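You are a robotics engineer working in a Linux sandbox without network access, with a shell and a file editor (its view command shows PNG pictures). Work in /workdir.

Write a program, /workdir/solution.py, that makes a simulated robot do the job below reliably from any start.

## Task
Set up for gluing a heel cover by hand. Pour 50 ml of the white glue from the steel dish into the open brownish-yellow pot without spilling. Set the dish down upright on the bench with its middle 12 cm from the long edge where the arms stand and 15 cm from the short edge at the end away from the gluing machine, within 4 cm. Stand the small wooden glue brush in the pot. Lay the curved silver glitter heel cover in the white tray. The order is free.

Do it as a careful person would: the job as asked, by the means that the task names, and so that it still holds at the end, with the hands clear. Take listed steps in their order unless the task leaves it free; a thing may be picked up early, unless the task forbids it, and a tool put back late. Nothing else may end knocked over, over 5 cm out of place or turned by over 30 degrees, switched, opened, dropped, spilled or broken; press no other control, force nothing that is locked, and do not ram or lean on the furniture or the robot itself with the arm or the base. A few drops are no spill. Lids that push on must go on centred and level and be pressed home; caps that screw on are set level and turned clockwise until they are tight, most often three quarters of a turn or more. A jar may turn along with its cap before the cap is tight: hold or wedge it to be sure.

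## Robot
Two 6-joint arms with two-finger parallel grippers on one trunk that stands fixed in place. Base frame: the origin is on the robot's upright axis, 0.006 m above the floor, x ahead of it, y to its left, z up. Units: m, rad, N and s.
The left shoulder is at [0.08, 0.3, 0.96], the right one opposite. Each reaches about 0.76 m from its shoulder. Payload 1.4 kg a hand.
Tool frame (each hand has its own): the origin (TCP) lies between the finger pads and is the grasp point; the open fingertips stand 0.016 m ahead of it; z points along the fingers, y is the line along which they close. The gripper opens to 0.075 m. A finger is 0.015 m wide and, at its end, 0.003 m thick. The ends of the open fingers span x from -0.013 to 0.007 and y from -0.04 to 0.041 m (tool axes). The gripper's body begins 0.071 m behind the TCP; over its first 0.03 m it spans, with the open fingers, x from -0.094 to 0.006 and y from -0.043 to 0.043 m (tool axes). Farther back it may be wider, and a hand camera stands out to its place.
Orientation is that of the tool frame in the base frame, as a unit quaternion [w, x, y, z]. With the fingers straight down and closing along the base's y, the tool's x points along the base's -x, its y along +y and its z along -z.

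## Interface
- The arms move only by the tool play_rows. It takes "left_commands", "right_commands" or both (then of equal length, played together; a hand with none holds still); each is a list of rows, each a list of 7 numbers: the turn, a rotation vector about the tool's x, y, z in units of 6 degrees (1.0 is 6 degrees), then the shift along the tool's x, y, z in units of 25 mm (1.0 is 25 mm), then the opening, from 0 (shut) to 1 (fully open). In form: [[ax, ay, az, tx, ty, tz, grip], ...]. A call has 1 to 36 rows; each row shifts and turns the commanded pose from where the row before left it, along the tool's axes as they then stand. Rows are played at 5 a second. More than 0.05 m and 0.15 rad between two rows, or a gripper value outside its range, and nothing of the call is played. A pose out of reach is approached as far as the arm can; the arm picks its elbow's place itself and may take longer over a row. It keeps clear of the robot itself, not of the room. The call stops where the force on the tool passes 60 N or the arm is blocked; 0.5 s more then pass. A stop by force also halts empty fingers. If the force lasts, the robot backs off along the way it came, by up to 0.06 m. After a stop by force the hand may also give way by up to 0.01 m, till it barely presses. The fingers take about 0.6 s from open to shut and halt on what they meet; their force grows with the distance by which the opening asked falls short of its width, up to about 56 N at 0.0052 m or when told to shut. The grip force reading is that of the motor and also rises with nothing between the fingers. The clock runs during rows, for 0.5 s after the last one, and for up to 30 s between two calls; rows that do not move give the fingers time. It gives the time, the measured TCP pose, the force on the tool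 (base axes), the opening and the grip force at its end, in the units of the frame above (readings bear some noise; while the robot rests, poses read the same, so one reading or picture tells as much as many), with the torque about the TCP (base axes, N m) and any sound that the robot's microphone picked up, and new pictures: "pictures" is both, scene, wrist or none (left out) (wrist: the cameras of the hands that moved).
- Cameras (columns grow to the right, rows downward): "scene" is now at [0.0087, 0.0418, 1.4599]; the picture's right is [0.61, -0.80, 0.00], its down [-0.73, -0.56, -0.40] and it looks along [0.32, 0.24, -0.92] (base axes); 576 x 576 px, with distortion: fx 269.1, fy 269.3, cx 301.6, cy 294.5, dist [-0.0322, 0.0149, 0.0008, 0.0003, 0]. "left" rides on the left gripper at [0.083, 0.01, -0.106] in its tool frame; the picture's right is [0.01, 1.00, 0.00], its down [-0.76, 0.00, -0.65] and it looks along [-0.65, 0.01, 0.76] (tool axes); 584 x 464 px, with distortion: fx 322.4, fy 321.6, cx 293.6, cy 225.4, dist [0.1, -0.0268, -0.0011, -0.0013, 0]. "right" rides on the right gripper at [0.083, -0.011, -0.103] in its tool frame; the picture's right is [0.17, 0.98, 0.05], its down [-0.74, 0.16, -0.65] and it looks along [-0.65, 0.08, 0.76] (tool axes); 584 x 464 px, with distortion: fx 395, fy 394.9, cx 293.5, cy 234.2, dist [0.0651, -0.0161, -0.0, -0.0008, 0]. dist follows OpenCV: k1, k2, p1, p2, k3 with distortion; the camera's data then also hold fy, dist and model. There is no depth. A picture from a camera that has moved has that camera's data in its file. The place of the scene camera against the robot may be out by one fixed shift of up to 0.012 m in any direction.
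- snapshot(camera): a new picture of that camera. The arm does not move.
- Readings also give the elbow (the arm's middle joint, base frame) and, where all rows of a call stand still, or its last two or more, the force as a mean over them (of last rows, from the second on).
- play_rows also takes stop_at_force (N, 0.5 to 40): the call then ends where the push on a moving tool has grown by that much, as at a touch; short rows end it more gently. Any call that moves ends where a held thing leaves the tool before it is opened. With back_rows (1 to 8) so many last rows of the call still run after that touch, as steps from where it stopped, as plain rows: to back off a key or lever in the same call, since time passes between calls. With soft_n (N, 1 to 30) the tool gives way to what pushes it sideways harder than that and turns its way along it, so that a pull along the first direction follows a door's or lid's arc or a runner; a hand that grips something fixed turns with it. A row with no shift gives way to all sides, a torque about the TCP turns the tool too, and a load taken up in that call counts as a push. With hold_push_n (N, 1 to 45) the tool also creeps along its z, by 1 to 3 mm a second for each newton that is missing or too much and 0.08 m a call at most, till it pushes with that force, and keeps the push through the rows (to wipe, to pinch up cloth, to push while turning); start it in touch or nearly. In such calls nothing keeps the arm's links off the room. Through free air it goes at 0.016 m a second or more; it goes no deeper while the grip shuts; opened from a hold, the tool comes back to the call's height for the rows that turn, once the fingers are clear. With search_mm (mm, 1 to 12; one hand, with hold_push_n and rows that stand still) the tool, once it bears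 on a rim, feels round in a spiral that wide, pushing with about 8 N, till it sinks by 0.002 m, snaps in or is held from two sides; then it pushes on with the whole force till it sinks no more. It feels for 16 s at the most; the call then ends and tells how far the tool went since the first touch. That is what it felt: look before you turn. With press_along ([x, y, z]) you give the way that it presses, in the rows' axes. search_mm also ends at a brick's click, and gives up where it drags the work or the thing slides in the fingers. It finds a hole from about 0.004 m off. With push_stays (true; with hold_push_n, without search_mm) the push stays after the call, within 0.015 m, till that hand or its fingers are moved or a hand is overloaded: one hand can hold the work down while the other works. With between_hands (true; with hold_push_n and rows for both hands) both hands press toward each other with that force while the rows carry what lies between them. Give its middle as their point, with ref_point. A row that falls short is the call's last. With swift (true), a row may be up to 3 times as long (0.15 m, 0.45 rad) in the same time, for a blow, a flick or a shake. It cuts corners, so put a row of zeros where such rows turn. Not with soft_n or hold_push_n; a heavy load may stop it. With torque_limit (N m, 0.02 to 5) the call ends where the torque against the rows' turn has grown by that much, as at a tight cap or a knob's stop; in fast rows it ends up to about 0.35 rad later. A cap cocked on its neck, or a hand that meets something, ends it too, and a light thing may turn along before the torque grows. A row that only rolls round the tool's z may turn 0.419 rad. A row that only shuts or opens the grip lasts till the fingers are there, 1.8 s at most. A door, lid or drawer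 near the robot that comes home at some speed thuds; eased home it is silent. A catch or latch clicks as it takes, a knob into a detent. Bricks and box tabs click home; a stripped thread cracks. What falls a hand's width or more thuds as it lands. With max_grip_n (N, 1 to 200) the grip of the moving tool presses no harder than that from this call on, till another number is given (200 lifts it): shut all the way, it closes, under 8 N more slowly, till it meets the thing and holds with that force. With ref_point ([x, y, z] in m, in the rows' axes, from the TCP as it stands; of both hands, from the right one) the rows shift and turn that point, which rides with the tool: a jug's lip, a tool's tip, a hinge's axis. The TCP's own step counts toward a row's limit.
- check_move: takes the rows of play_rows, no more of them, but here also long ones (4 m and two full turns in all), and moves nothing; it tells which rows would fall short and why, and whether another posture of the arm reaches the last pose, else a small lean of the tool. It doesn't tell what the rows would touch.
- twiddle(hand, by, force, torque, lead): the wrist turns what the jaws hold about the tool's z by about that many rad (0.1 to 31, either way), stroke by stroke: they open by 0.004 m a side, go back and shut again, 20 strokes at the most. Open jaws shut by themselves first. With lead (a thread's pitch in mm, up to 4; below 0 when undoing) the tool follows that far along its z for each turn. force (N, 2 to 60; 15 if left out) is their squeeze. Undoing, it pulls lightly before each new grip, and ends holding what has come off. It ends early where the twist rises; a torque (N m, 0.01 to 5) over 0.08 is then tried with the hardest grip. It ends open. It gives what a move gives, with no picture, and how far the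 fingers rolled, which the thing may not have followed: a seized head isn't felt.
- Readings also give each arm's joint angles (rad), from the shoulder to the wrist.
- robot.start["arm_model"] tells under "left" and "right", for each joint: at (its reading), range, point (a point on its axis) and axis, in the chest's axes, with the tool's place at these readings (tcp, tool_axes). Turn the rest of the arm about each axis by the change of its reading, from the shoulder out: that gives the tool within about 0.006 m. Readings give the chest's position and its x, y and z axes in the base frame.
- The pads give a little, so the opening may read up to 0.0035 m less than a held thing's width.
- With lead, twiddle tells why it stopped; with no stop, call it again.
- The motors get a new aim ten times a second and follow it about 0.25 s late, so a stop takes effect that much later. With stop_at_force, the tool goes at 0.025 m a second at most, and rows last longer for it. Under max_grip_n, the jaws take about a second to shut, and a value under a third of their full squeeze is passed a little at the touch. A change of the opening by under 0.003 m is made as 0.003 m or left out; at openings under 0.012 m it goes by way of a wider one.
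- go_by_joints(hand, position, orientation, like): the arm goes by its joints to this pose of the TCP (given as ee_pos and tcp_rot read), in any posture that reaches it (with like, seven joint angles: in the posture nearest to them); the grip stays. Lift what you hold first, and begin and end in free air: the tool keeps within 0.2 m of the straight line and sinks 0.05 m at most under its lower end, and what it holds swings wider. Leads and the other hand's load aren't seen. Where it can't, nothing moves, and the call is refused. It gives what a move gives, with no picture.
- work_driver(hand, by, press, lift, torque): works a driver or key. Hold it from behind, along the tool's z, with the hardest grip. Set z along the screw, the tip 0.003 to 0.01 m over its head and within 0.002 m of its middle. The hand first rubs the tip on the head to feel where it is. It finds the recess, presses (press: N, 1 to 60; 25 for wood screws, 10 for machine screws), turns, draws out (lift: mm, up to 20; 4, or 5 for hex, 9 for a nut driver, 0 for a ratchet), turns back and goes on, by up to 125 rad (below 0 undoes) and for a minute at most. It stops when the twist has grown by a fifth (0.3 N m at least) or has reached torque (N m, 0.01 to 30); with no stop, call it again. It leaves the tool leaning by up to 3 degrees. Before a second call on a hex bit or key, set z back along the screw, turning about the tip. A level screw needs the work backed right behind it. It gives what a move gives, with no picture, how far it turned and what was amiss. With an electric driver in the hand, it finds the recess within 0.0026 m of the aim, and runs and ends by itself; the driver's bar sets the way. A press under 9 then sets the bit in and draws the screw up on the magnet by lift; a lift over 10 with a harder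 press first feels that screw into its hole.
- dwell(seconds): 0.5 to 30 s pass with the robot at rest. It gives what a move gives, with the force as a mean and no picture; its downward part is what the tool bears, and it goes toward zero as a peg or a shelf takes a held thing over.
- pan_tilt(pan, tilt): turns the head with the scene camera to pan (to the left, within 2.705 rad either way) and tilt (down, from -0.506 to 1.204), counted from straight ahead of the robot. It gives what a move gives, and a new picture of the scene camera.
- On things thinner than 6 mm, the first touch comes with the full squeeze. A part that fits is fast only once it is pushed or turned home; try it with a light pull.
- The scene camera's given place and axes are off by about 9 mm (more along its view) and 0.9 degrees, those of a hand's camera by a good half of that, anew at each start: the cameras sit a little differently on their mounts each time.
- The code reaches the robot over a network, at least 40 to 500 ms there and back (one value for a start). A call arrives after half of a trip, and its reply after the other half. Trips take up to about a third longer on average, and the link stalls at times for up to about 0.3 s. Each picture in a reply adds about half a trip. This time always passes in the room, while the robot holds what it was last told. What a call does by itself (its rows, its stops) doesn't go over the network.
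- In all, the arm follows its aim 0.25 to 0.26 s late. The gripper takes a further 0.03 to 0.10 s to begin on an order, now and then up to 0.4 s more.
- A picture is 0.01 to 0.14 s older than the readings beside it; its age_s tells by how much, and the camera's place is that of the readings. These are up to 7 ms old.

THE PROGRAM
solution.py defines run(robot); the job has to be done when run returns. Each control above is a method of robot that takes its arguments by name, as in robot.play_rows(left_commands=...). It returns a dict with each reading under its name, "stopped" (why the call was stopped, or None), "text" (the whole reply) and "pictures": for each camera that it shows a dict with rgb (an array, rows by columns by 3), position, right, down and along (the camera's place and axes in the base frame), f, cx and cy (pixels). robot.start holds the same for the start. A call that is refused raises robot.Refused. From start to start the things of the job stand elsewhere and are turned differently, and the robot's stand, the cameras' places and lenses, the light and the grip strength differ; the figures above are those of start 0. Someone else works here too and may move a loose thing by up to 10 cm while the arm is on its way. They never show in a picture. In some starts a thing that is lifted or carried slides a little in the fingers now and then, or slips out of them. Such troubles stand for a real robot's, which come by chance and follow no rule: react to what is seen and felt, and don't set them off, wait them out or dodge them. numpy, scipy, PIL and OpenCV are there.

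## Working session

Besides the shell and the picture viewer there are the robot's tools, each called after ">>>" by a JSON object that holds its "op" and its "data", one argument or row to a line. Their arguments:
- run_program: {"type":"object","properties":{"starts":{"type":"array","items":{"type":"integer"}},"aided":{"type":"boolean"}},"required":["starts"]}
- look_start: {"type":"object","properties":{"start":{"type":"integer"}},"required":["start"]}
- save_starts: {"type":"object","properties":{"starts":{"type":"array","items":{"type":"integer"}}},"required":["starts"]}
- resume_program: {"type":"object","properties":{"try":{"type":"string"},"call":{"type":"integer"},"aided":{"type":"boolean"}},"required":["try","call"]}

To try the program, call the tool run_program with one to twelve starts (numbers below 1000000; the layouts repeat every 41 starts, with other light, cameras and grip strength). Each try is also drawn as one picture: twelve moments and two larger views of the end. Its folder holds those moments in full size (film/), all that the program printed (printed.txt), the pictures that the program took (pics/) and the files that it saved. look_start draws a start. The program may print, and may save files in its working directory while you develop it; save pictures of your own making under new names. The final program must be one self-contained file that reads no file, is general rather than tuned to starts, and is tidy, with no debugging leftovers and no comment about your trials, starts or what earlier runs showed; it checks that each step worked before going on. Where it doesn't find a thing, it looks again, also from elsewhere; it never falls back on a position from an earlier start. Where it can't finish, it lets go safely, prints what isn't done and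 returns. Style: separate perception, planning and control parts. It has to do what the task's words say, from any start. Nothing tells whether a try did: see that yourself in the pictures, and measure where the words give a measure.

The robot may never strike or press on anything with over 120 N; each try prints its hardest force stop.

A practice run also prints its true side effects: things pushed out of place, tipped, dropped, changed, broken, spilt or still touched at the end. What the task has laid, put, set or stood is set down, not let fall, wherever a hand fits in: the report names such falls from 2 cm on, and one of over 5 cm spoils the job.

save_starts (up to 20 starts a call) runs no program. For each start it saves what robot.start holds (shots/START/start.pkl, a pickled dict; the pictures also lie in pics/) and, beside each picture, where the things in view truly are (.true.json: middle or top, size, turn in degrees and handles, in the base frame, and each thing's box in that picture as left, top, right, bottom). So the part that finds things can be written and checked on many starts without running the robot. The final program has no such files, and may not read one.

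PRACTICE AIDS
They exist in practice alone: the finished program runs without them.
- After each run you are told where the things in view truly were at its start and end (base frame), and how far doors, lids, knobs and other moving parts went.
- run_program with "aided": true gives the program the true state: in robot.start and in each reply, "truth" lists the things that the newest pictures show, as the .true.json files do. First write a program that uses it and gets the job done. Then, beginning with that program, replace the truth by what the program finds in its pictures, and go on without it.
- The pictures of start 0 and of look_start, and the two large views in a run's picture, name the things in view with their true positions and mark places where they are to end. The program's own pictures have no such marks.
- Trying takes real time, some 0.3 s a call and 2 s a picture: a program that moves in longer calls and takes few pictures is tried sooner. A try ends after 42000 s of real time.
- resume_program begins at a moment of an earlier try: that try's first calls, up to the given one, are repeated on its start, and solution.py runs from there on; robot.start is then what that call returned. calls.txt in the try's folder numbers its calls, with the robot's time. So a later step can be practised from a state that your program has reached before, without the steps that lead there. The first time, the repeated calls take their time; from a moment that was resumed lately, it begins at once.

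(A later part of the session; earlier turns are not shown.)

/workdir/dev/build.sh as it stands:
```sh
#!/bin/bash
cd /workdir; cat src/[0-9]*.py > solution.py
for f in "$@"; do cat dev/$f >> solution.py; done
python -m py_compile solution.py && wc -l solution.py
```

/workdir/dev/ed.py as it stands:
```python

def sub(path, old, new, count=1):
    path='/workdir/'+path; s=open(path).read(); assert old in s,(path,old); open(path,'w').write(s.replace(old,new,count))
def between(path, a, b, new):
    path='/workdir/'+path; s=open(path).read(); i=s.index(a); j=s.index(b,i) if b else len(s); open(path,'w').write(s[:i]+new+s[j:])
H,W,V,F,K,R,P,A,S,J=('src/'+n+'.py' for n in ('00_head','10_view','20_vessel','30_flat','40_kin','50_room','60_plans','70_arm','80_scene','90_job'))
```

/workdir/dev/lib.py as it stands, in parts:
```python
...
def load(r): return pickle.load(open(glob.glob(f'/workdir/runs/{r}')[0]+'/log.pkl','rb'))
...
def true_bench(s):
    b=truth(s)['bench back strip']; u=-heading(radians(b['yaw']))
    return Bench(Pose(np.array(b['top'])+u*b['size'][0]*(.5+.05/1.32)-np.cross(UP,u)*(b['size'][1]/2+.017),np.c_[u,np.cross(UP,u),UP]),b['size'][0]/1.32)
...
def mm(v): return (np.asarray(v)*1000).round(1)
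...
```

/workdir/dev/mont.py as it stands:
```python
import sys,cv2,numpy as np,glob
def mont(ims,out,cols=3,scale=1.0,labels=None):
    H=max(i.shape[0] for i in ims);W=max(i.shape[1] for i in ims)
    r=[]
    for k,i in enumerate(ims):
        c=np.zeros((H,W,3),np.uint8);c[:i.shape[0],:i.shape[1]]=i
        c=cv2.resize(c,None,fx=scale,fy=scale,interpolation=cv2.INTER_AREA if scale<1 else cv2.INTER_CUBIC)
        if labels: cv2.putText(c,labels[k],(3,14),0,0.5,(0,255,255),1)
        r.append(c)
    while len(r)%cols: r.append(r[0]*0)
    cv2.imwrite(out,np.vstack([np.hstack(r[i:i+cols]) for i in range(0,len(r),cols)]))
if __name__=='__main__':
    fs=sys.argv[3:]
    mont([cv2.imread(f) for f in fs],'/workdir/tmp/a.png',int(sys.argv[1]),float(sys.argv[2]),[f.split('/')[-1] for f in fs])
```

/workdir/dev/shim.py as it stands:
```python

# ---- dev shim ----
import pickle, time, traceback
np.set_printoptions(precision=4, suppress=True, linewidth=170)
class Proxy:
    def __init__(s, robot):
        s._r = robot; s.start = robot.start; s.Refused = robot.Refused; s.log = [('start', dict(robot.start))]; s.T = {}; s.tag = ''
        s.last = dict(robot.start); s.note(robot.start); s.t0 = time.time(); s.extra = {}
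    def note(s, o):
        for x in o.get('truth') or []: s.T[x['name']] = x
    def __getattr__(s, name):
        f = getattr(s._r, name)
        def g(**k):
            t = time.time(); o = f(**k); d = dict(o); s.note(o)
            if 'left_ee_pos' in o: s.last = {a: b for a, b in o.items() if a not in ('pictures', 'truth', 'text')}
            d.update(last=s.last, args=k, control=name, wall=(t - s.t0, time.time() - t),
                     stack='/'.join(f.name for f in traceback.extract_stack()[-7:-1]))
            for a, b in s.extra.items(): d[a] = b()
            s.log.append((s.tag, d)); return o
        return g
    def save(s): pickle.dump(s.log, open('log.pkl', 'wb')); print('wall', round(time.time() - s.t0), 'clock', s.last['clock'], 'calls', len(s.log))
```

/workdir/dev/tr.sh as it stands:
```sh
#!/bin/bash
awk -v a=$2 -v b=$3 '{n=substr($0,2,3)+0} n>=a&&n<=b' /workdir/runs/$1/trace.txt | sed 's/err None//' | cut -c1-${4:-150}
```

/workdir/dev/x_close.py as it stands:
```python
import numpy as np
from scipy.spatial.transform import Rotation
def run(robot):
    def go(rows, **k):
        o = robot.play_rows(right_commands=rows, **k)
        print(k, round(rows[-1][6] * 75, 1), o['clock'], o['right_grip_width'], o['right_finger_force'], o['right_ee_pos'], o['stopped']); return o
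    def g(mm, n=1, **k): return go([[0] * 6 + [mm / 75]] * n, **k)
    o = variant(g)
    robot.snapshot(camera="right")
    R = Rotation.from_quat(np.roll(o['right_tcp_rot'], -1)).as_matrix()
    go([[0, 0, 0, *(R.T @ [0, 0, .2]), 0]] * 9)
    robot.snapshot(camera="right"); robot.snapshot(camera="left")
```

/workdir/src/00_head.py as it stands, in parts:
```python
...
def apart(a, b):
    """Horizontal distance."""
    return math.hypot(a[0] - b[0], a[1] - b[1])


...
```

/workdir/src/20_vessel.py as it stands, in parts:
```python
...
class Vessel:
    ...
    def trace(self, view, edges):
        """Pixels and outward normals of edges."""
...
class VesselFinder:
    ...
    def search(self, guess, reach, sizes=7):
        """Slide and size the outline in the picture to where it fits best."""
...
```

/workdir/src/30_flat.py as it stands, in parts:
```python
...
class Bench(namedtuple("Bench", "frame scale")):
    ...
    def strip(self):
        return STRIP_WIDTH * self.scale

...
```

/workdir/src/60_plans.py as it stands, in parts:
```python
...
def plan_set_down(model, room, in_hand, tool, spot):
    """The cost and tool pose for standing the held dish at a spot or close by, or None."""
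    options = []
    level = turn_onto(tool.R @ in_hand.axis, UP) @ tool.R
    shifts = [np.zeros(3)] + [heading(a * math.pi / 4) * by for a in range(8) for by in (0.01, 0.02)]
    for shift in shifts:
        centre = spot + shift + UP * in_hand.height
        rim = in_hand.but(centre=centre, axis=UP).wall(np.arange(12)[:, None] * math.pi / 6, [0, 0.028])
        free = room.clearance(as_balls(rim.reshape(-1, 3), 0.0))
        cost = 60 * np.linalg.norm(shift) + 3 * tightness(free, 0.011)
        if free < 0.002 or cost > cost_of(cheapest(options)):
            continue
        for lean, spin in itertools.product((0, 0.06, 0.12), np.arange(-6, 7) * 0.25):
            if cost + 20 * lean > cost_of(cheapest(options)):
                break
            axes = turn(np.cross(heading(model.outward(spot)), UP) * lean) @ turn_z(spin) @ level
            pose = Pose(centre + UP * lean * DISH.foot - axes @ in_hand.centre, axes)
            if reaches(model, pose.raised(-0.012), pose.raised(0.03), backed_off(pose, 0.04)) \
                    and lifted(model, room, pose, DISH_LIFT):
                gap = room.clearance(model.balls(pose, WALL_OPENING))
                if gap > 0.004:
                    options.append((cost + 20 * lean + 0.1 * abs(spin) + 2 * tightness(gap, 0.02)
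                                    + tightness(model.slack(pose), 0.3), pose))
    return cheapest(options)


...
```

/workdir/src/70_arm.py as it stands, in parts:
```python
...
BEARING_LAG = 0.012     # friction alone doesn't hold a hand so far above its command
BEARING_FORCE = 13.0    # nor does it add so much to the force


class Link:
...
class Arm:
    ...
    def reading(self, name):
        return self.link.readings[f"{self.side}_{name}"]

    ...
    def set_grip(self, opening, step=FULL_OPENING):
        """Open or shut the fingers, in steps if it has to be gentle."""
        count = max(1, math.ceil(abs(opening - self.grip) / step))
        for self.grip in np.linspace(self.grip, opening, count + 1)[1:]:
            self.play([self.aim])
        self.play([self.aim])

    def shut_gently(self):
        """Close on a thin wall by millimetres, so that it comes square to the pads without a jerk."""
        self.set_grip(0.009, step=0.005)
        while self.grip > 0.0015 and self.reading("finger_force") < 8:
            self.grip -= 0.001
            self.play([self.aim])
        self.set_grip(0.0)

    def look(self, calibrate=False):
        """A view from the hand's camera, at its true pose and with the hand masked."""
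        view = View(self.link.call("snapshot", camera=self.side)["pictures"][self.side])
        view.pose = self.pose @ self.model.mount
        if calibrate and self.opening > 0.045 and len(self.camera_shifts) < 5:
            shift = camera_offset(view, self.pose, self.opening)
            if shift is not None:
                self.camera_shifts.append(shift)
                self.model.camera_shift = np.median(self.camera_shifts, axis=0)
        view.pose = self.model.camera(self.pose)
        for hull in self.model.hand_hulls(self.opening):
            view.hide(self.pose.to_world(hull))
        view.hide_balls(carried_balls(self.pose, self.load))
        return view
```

```bash
cd /workdir/dev; cat > t_y.py <<'EOF'
from lib import *
for s,p in ((101,(0.698,-0.397)),(857,(0.771,-0.258)),(137,(0.701,-0.259)),(160,(0.758,-0.261))):
    b=true_bench(s); print(s,b.goal,mm(apart(b.goal,p)))
    L=load(f'033_start{s}')
    print('  ',[(round(o['args']['right_commands'][-1][6]*75,1),float(mm(o['right_grip_width'])),o['right_finger_force']) for _,o in L[1:] if 'shut_gently' in o['stack']])
print(sorted((round(apart(true_bench(s).goal,(.06,-.3)),3),s) for s in range(40))[-8:])
EOF
OMP_NUM_THREADS=1 python t_y.py; ./tr.sh 033_start160 140 165 170;  ./tr.sh 033_start857 140 215 150; cat t_goal.py
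```

```text
101 [ 0.6917 -0.4104  0.734 ] 14.8
   [(23.2, 23.4, 0.1), (18.5, 18.5, 0.0), (13.7, 13.5, 0.2), (9.0, 8.6, 0.0), (9.0, 8.6, 0.1), (8.0, 8.6, 0.1), (7.0, 8.6, 0.1), (6.0, 5.5, 0.3), (5.0, 5.5, 0.8), (4.0, 3.9, 45.4), (0.0, 3.9, 45.3), (0.0, 3.9, 44.6)]
857 [ 0.7876 -0.2642  0.768 ] 17.7
   [(23.2, 23.5, 0.1), (18.5, 18.5, 0.2), (13.7, 13.4, 0.0), (9.0, 9.0, 0.1), (9.0, 9.0, 0.0), (8.0, 9.0, 0.1), (7.0, 6.6, 3.5), (6.0, 6.6, 2.8), (5.0, 5.9, 6.4), (4.0, 5.7, 15.0), (0.0, 5.5, 52.9), (0.0, 5.5, 53.1)]
137 [ 0.6979 -0.2552  0.751 ] 4.9
   [(23.2, 23.0, 0.1), (18.5, 18.1, 0.1), (13.7, 14.1, 0.1), (9.0, 8.2, 0.1), (9.0, 8.2, 0.1), (8.0, 8.2, 0.1), (7.0, 8.2, 0.0), (6.0, 6.4, 0.2), (5.0, 6.4, 0.5), (4.0, 5.3, 10.2), (0.0, 5.3, 10.3), (0.0, 5.3, 10.4)]
160 [ 0.7876 -0.2642  0.768 ] 29.8
   [(23.2, 23.1, 0.2), (18.5, 18.2, 0.3), (13.7, 14.1, 0.4), (9.0, 8.4, 0.1), (9.0, 8.4, 0.1), (8.0, 8.4, 0.1), (7.0, 8.4, 0.0), (6.0, 6.9, 0.1), (5.0, 6.2, 9.4), (0.0, 6.2, 9.5), (0.0, 6.2, 9.0)]
[(0.652, 0), (0.661, 11), (0.665, 25), (0.675, 15), (0.694, 5), (0.701, 23), (0.727, 3), (0.728, 37)]
[141  210.1] aim off [  7.2   8.  -12.5] tilt [42.3 41.1 43.3  1.9] lag [1.  1.  0.8] sup 0.95
[141  210.1] poured 50.0
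[145  223.4] hold 23.0 axis [0.9 1.8] g 5.7 trim [ 3.2  2.6 13.8] lag [-2.2  5.1 14.8]
[151  231.4] touch_down True right lag [0.  0.4 4.3] z 27.0 Fz 0.1 M -0.02 g 5.7 6.2
[155  235.6] set_grip None right lag [0.2 1.3 4.7] z 27.4 Fz 0.4 M -0.0 g 28.4 0.1
[160  248.4] note dish [ 0.758 -0.259  0.777] d 0.21 sup 0.99 lev 30.7 ml 43.7 shore 0.89  [-0.2  0.7]
[160  248.4] poured stock 49.9
[160  248.4] ===== setting the dish down by the bench's corner
[162  250.7] note dish [ 0.758 -0.26   0.777] d 0.21 sup 0.91 lev 30.4 ml 45.6 shore 0.69  [-0.6  0.9]
[162  250.7] ===== standing the brush in the pot
[164  254.1] note pot [ 0.563 -0.026  0.807] d 0.23 sup 0.82  [1.1 1.7]
[140  259.5] aim off [13.3  6.6 -3.2] tilt [50.4 49.2 52.8  3. ] lag [8.1 0.8 5.8] sup 0.82
[140  259.5] poured 50.0
[144  273.2] hold 29.0 axis [-1.1  0. ] g 5.3 trim [2.9 1.9 3.8] lag [-4.7  1.9 -2. ]
[152  285.1] touch_down True right lag [0.1 0.7 4.5] z 22.6 Fz 0.5 M -0.11 g 5.3 52.5
[156  290.1] set_grip None right lag [-0.4  1.   4.6] z 22.7 Fz -0.1 M -0.01 g 28.4 0.0
[161  303.5] note dish [ 0.771 -0.257  0.773] d 0.21 sup 0.93 lev 33.8 ml 27.3 shore 0.62  [0. 0.]
[161  303.5] poured stock 48.9
[161  303.5] ===== setting the dish down by the bench's corner
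[163  305.9] note dish [ 0.772 -0.257  0.774] d 0.2 sup 0.89 lev 33.6 ml 28.2 shore 0.61  [-0.2 -0.2]
[163  305.9] ===== standing the brush in the pot
[165  309.3] note pot [ 0.647 -0.051  0.801] d 0.24 sup 0.76  [0.6 0.9]
[167  312.5] note brush [ 0.556 -0.191  0.767] d 0.24 yaw -62  0.99/0.81 0.99/0.81  
[167  312.5] plan_brush (0.08, 34, False) 2.3s
[171  320.2] note brush [ 0.556 -0.186  0.767] d 0.17 yaw -61  0.99/0.77 0.99/0.77  
[174  323.4] note brush [ 0.555 -0.185  0.767] d 0.17 yaw -61  0.99/0.76 0.99/0.76  
[180  332.1] touch_down True right lag [2.2 0.4 6.5] z 16.0 Fz 1.5 M 0.01 g 25.7 0.0
[180  332.1] landed [  0.    0.  -11.2] [[-3.1, 5.3, -2.1], [-3.2, 5.3, -2.2], [-2.9, 5.6, -2.7], [-3.3, 5.5, -2.3], [-3.2, 5.5, -2.2]]
[183  335.4] set_grip None right lag [ 1.9 -0.1  4.5] z 12.7 Fz 2.6 M 0.0 g 7.0 52.9
[187  343.4] not seen pot
[189  348.5] note pot [ 0.647 -0.05   0.8  ] d 0.25 sup 0.75  [0.3 1.2]
[190  353.8] over pot [30.2 -0.  32.2]
[204  372.5] touch_down True right lag [-0.1 -0.2  6.1] z 101.1 Fz -0.7 M -0.04 g 7.0 52.7
[208  378.1] set_grip None right lag [-0.2  0.6  7.4] z 102.4 Fz -0.3 M 0.01 g 26.2 0.0
[211  384.9] note pot [ 0.647 -0.049  0.799] d 0.24 sup 0.77  [0.5 1.2]
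[211  384.9] changed 0.556
from lib import *
import re
ims=[];lab=[]
for r in sorted(glob.glob('/workdir/runs/02[02]*')):
    s=int(r.split('start')[1]); T=open(r+'/trace.txt').read()
    g=np.array(re.search(r'goal \[(.*?)\]',T)[1].split(),float); b=true_bench(s)
    last=[l for l in T.split('\n') if 'note dish' in l][-1]; i=int(last[1:4]); d=np.array(re.search(r'dish \[(.*?)\]',last)[1].split(),float)
    print(r[-12:],'goal err',mm(g-b.goal),'dish est - goal',mm(d-g)[:2], 'in bench',mm(b.frame.to_local(g)))
    L=load(r.split('/')[-1]); o=L[i][1]; v=logview(o); im=v.rgb[...,::-1].copy(); fr=Pose(*o['bench'][0])
    poly(im,v,fr.to_world(np.vstack([np.linspace([-.4,0,0],[0,0,0],20),np.linspace([0,0,0],[0,.3,0],20)])),(0,255,0),1); ims.append(im); lab.append(str(s))
    pickle.dump({k:o[k] for k in ('pictures','pose','hidden','balls','places','bench')},open(f'/workdir/tmp/end_{s}.pkl','wb'))
mont(ims,'/workdir/tmp/a.png',4,0.75,lab)
```

```bash
cd /workdir/dev; cat > t_y.py <<'EOF'
from lib import *
for s in (137,160,101):
    L=load(f'033_start{s}')
    print([(i,round(o['args']['right_commands'][-1][6]*75,1),round(o['clock']-L[i-1][1]['last']['clock'],1)) for i,(_,o) in enumerate(L) if i and 'shut_gently' in o['stack']])
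    print([o['text'] for _,o in L[1:] if 'shut_gently' in o['stack']][-2][:300] if s==137 else '')
EOF
OMP_NUM_THREADS=1 python t_y.py
```

```text
[(97, 23.2, 1.1), (98, 18.5, 1.1), (99, 13.7, 1.3), (100, 9.0, 1.2), (101, 9.0, 1.1), (102, 8.0, 1.1), (103, 7.0, 1.0), (104, 6.0, 1.5), (105, 5.0, 1.0), (106, 4.0, 1.6), (107, 0.0, 5.9), (108, 0.0, 1.1)]
clock: 200.4
left_ee_pos: [0.4572, 0.0752, 1.0952]
left_tcp_rot: [0.203, 0.802, 0.556, 0.084]
left_ft_force: [-4.3, 3.1, -3.6]
left_mean force: [-4.39, 3.3, -4.13]
left_moment: [-0.03, -0.02, 0.04]
left_grip_width: 0.075
left_finger_force: 0.0
left_joint angles: [0.616, 0.473, 0.0, 0.836, 1.389, 1.5
[(104, 23.2, 1.0), (105, 18.5, 0.9), (106, 13.7, 1.0), (107, 9.0, 1.0), (108, 9.0, 0.8), (109, 8.0, 0.8), (110, 7.0, 0.8), (111, 6.0, 1.2), (112, 5.0, 1.3), (113, 0.0, 5.6), (114, 0.0, 0.9)]

[(102, 23.2, 1.0), (103, 18.5, 1.0), (104, 13.7, 1.2), (105, 9.0, 1.2), (106, 9.0, 1.0), (107, 8.0, 1.0), (108, 7.0, 1.0), (109, 6.0, 1.5), (110, 5.0, 5.8), (111, 4.0, 1.0), (112, 0.0, 1.0), (113, 0.0, 1.0)]
```

```bash
cd /workdir && cp dev/x_close.py solution.py; sed -i "s/print(k, round(rows\[-1\]\[6\] \* 75, 1).*; return o/print(k or '', round(rows[-1][6] * 75, 1), o['clock'], round(o['right_grip_width'] * 1000, 1), o['right_finger_force'], end=' | '); return o/" solution.py; cat >> solution.py <<'EOF'
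def variant(g):
    g(0, 3); g(0, max_grip_n=200); g(2); g(0); print()
    for seq in ((9, 6, 4, 2, 0), (9, 6, 4, 0, 0), (9, 7, 5, 3, 1, 0), (9, 4, 0, 0), (9, 5, 0), (9, 3, 0), (9, 2, 0), (9, 5.5, 8.5, 4.5, 7.5, 0)):
        for n in seq: o = g(n)
        print()
    return o
EOF
```

```text
(no output)
```

>>> {"op": "resume_program", "data": {
  "try": "033_start137",
  "call": 108
}}

```text
start 137: the program ran to its end; ended at 263 s after 43 calls; force stops 0; side effects: glue dish is still touched; picture: runs/034_start137/film.png
truly, at the start (base frame, m): steel glue dish middle [0.65, -0.163, 0.771], turned -126.0 degrees; yellow glue pot middle [0.534, -0.054, 0.793], turned 53.0 degrees; bench back strip top [0.264, 0.099, 0.751], turned 142.0 degrees; glue brush middle [0.551, -0.23, 0.756], turned 178.0 degrees; long glitter heel cover middle [0.385, -0.008, 0.752], its own corners [[0.414, 0.019, 0.751], [0.383, 0.066, 0.751], [0.341, -0.067, 0.752], [0.394, -0.046, 0.751]], 100% lying open; white work tray middle [0.237, 0.119, 0.766], turned 66.0 degrees; rubber stamp middle [0.385, 0.248, 0.791], turned 161.0 degrees; large shoe heel middle [0.481, 0.294, 0.763], turned 80.0 degrees; batch card middle [0.283, 0.316, 0.76], turned 151.0 degrees; glued block of batch cards middle [0.284, 0.31, 0.756], turned 144.0 degrees; tally sheet middle [0.357, 0.43, 0.764], its own corners [[0.464, 0.454, 0.764], [0.37, 0.54, 0.764], [0.249, 0.407, 0.764], [0.343, 0.321, 0.764]], 100% lying open; tally book middle [0.368, 0.442, 0.758], turned 138.0 degrees; small shoe heel middle [0.471, 0.149, 0.76], turned -13.0 degrees; large shoe heel middle [0.546, 0.44, 0.777], turned 118.0 degrees; medium shoe heel middle [0.579, 0.21, 0.762], turned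 -90.0 degrees; medium shoe heel middle [0.617, 0.35, 0.762], turned -65.0 degrees
truly, at the end (base frame, m): steel glue dish middle [0.634, -0.168, 0.784], turned -127.0 degrees; yellow glue pot middle [0.534, -0.054, 0.793], turned 53.0 degrees; bench back strip top [0.264, 0.099, 0.751], turned 142.0 degrees; glue brush middle [0.551, -0.23, 0.756], turned 178.0 degrees; long glitter heel cover middle [0.239, 0.122, 0.759], its own corners [[0.268, 0.138, 0.755], [0.243, 0.189, 0.755], [0.194, 0.073, 0.756], [0.248, 0.09, 0.756]], 100% lying open; white work tray middle [0.237, 0.119, 0.766], turned 66.0 degrees; small shoe heel middle [0.632, -0.04, 0.759], turned 9.0 degrees; medium shoe heel middle [0.732, -0.026, 0.762], turned 161.0 degrees; scorched heel middle [0.855, -0.106, 0.764], turned 28.0 degrees; small shoe heel middle [0.686, 0.035, 0.76], turned -62.0 degrees; green scrap tray middle [0.872, -0.128, 0.77], turned 128.0 degrees; scorched heel middle [0.889, -0.15, 0.764], turned -142.0 degrees; medium shoe heel middle [0.586, 0.069, 0.758], turned 163.0 degrees; large shoe heel middle [0.528, 0.093, 0.758], turned 145.0 degrees; medium shoe heel middle [0.594, 0.12, 0.762], turned -19.0 degrees; small shoe heel middle [0.471, 0.149, 0.76], turned -13.0 degrees
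 0.0 203.0 5.3 10.3 | {'max_grip_n': 200} 0.0 204.0 5.3 10.3 |  2.0 205.8 5.1 20.7 |  0.0 207.2 4.8 52.2 | 
 9.0 208.4 9.8 0.1 |  6.0 209.9 5.6 1.2 |  4.0 211.7 5.3 11.5 |  2.0 212.9 5.1 24.3 |  0.0 214.3 4.8 51.9 | 
 9.0 215.6 9.8 0.1 |  6.0 217.2 5.6 1.5 |  4.0 219.0 5.3 12.0 |  0.0 220.0 4.8 51.6 |  0.0 221.1 4.8 52.1 | 
 9.0 222.3 9.8 0.0 |  7.0 223.9 6.4 0.0 |  5.0 224.9 6.4 0.0 |  3.0 226.6 5.1 52.1 |  1.0 227.8 4.8 51.7 |  0.0 228.9 4.8 51.9 | 
 9.0 230.1 9.8 0.0 |  4.0 231.4 5.3 10.1 |  0.0 237.3 5.3 10.9 |  0.0 238.3 5.3 10.7 | 
 9.0 239.9 8.6 0.1 |  5.0 241.5 5.0 50.3 |  0.0 242.6 4.8 50.3 | 
 9.0 243.8 9.8 0.2 |  3.0 245.7 5.1 17.0 |  0.0 247.0 4.8 52.3 | 
 9.0 248.2 9.8 0.0 |  2.0 249.3 5.0 51.7 |  0.0 250.5 4.8 51.7 | 
 9.0 251.8 9.8 0.1 |  5.5 253.1 5.6 1.5 |  8.5 254.2 9.1 0.0 |  4.5 255.5 5.4 5.4 |  7.5 257.1 6.9 0.1 |  0.0 258.3 4.8 52.0 | 
 0 261.5 4.8 52.0 |
```

```bash
cd /workdir; cat > dev/t_y.py <<'EOF'
import glob,re,collections
out=collections.defaultdict(list)
for f in sorted(glob.glob('/workdir/runs/0[23]*/trace.txt')):
    step=None; cur=None
    for l in open(f):
        if '=====' in l: step=l.split('===== ')[1][:6]
        m=re.search(r'set_grip None (\w).* g (\S+) (\S+)$',l.strip())
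        if m:
            cur=None
            if float(m[3])>2: cur=[f'{float(m[2]):.1f}/{float(m[3]):.0f}']; out[step].append(cur)
        if 'RECOVER' in l and cur and ('left the tool' in l or 'sli' in l): cur.append('!'); cur=None
for k,v in out.items(): print(k,' '.join(''.join(c) for c in v))
EOF
python dev/t_y.py
```

```text
laying 2.6/10 2.6/27 5.9/40 2.5/27 2.7/9 2.5/23 2.5/25 2.3/23 2.6/18 7.1/34 2.5/19 2.4/14 2.5/29 2.4/10 2.6/11 2.7/23 2.5/18 2.6/12 2.4/17 2.6/24 2.5/19 2.4/55 2.6/27 6.7/34 2.7/13 2.4/17 2.6/10 2.5/10 2.8/13 2.7/22 2.4/27 2.5/24 8.7/7 1.6/5! 2.6/21 2.6/14 2.5/17 2.4/53 6.2/38 6.7/33 2.2/53 6.2/30
pourin 4.4/58 5.2/54 4.8/58 4.8/58 4.8/58 5.2/58 3.7/57 4.8/58 4.2/57 4.6/57! 4.6/56 5.3/50 5.0/55 4.8/53 4.5/56 4.0/57! 4.6/57! 4.3/57 4.6/52 3.6/51 4.9/56 4.9/59 5.0/58 4.4/57 4.0/54 4.4/56 3.6/59 4.6/59 3.7/59 4.8/59 3.3/51 4.4/58 3.1/55 3.6/55 4.0/55 3.2/53 3.0/57 3.6/55 4.8/59 4.5/53 3.0/54 3.7/60 4.6/49 3.5/57 4.1/56 4.6/56 2.6/56 4.4/57 4.3/57 3.4/55 9.9/48 3.2/53 5.0/53 3.7/56 6.0/56 3.4/52 6.2/52 3.9/51 4.8/59 6.1/59 4.8/53 5.9/53 4.3/60 5.3/60 4.0/56 5.9/56 4.5/52 3.8/52 5.7/53 3.9/45 5.3/10 6.2/9 5.5/53
standi 7.3/57 7.3/58 8.1/55 7.0/54 8.1/59 6.3/59 9.0/50 7.5/51 8.4/55 6.4/54 6.2/53 6.7/53 5.9/56 6.6/58 6.3/57! 6.3/57 7.8/52! 8.2/52 6.2/52 9.0/51 5.3/51 8.0/55 6.4/56 8.0/59 6.6/59 9.0/58 7.4/58 6.4/57 6.4/57 6.4/53 8.2/56 5.9/56 7.8/58 5.7/59 7.8/59! 7.8/59 6.5/59 7.5/51 5.7/52! 6.3/51 6.2/58 6.5/58 8.1/55 5.1/55 5.6/55 5.6/55 5.5/55 5.2/55 5.6/55 6.8/55 5.8/53 5.9/57 8.3/55 6.0/54 6.8/59 6.7/53 6.5/53 8.3/53 6.3/52 5.9/60 5.3/60 8.7/50 6.8/50 7.0/57 6.7/56! 9.0/56 6.9/56 6.1/56 6.0/50 8.2/52! 8.2/52 4.8/52 6.7/52! 6.1/52! 6.8/52 5.7/53 5.7/54 5.5/53 5.5/53 0.0/37 5.5/50 8.2/52 4.6/52 7.3/52 7.0/53
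settin 3.9/50
```

```bash
cd /workdir; cat > dev/t_y.py <<'EOF'
import glob,re,collections
out=[]
for f in sorted(glob.glob('/workdir/runs/0[23]*/trace.txt')):
    prev=''; cur=None
    for l in open(f):
        m=re.search(r'set_grip None (\w).* g (\S+) (\S+)$',l.strip())
        if m:
            cur=None
            if 'press_evenly' in prev: cur=[f'{m[1]}{float(m[2]):.1f}/{float(m[3]):.0f}']; out.append(cur)
        if 'RECOVER' in l and cur: cur.append('!'+l.split('RECOVER')[1][:9]+l.strip()[-75:-40]+'\n'); cur=None
        prev=l
print(' '.join(''.join(c) for c in out))
EOF
python dev/t_y.py
```

```text
r2.6/10 l2.6/27 r5.9/40 l2.5/27 r2.7/9 r2.5/23 r2.5/25 r2.3/23 r2.6/18 l7.1/34 r2.5/19 r2.4/14 r2.5/29 l2.4/10 r2.6/11 r2.7/23 r2.5/18 r2.6/12 r2.4/17 r2.6/24 r2.5/19 r2.4/55 r2.6/27 l6.7/34 r2.7/13 r2.4/17 r2.6/10 r2.5/10 r2.8/13 r2.7/22 r2.4/27 r2.5/24 r8.7/7 r1.6/5! Trouble( the held thing left the tool; the 
 r2.6/21 r2.6/14 r2.5/17 r2.4/53 r6.2/38 r6.7/33 r2.2/53 r6.2/30
```

```bash
cd /workdir/dev; cat > e1.py <<'EOF'
from ed import *
between(A,"    def shut_gently(self):","    def look(self",'''    def shut_gently(self):
        """Close on a thin wall by millimetres, so that it comes square to the pads without a jerk."""
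        self.set_grip(0.009, step=0.005)
        self.set_grip(0.0, step=0.001)
        for change in (-0.0025, 0.003, 0.003):      # fingers that have halted early need a fresh order
            if self.reading("finger_force") < FIRM_SQUEEZE:
                self.set_grip(max(self.opening + change, 0.001))
                self.set_grip(0.0)

''')
sub(A,"BEARING_FORCE = 13.0    # nor does it add so much to the force\n","BEARING_FORCE = 13.0    # nor does it add so much to the force\nFIRM_SQUEEZE = 33.0\n")
EOF
python e1.py; export OMP_NUM_THREADS=1; python t_plan.py dish | grep -E '^(3|37|23|5|15|25) '; ./tr.sh 033_start160 85 125 170 | grep -E 'plan_dish|hold'; grep -h plan_dish ../runs/033_start857/trace.txt ../runs/020_start37/trace.txt ../runs/015_start3/trace.txt ../runs/019_start44/trace.txt ../runs/022_start78/trace.txt
```

```text
3  eye 0.43 56 133 goal 0.73 cost 3.14 lean 51 side -127 pour 0.88 135 aside 34 face 12 off 0.02 slack 0.64 0.17 1.4s
5  eye 0.43 56 113 goal 0.69 cost 2.08 lean 51 side -142 pour 0.94 120 aside 17 face 13 off 0.00 slack 0.56 0.26 1.2s
15  eye 0.43 56 109 goal 0.67 cost 1.56 lean 42 side -126 pour 0.97 120 aside 34 face 14 off 0.00 slack 1.13 0.26 2.8s
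23  eye 0.43 56 113 goal 0.70 cost 1.73 lean 51 side -112 pour 0.94 120 aside 17 face 13 off 0.00 slack 1.03 0.23 2.7s
25  eye 0.43 56 110 goal 0.67 cost 1.54 lean 42 side -126 pour 0.98 120 aside 34 face 14 off 0.00 slack 0.88 0.27 1.8s
37  eye 0.43 56 137 goal 0.73 cost 3.40 lean 51 side -127 pour 1.09 135 aside 50 face 12 off 0.02 slack 0.20 0.16 0.6s
[ 93  138.8] plan_dish (5.63, 51, False) 0.5s
[119  172.8] hold 26.3 axis [2.1 0.2] g 6.2 trim [ 8.4 -0.3 13.4] lag [ 0.1 -1.   8.4]
[121  175.7] hold 26.3 axis [3.8 0.6] g 6.2 trim [ 3.  -0.1  4.7] lag [ -5.1  -1.5 -24.5]
[125  182.6] hold 26.3 axis [2.4 1.5] g 6.2 trim [ 4.4  5.8 22.1] lag [-0.3  0.4  0.2]
[ 87  175.9] plan_dish (6.46, 51, False) 0.4s
[ 17   35.1] plan_dish (5.15, 51, False) 0.7s
[ 65  117.8] plan_dish (2.54, 51, False) 1.4s
[ 78  155.9] plan_dish (2.44, 51, False) 1.8s
[ 90  193.8] plan_dish (2.28, 51, False) 1.9s
[ 81  148.8] plan_dish (4.25, 51, False) 0.4sgrep: ../runs/015_start3/trace.txt: No such file or directory
```

```bash
cd /workdir/dev; cat > e1.py <<'EOF'
from ed import *
sub(P,"for a in range(8) for by in (0.01, 0.02)]","for by in (0.01, 0.015, 0.02, 0.025) for a in range(8)]")
EOF
python e1.py; export OMP_NUM_THREADS=1; python t_plan.py dish | grep -E '^(3|37|23|5|15|25) '; cd ..; dev/build.sh shim.py trace.py
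```

```text
3  eye 0.43 56 133 goal 0.73 cost 3.01 lean 51 side -127 pour 0.88 135 aside 34 face 12 off 0.02 slack 0.64 0.12 1.7s
5  eye 0.43 56 113 goal 0.69 cost 2.08 lean 51 side -142 pour 0.94 120 aside 17 face 13 off 0.00 slack 0.56 0.26 1.3s
15  eye 0.43 56 109 goal 0.67 cost 1.56 lean 42 side -126 pour 0.97 120 aside 34 face 14 off 0.00 slack 1.13 0.26 3.3s
23  eye 0.43 56 113 goal 0.70 cost 1.73 lean 51 side -112 pour 0.94 120 aside 17 face 13 off 0.00 slack 1.03 0.23 3.4s
25  eye 0.43 56 110 goal 0.67 cost 1.54 lean 42 side -126 pour 0.98 120 aside 34 face 14 off 0.00 slack 0.88 0.27 2.2s
37  eye 0.43 56 137 goal 0.73 cost 3.29 lean 51 side -127 pour 1.09 135 aside 50 face 12 off 0.02 slack 0.20 0.11 0.8s
2432 solution.py
```

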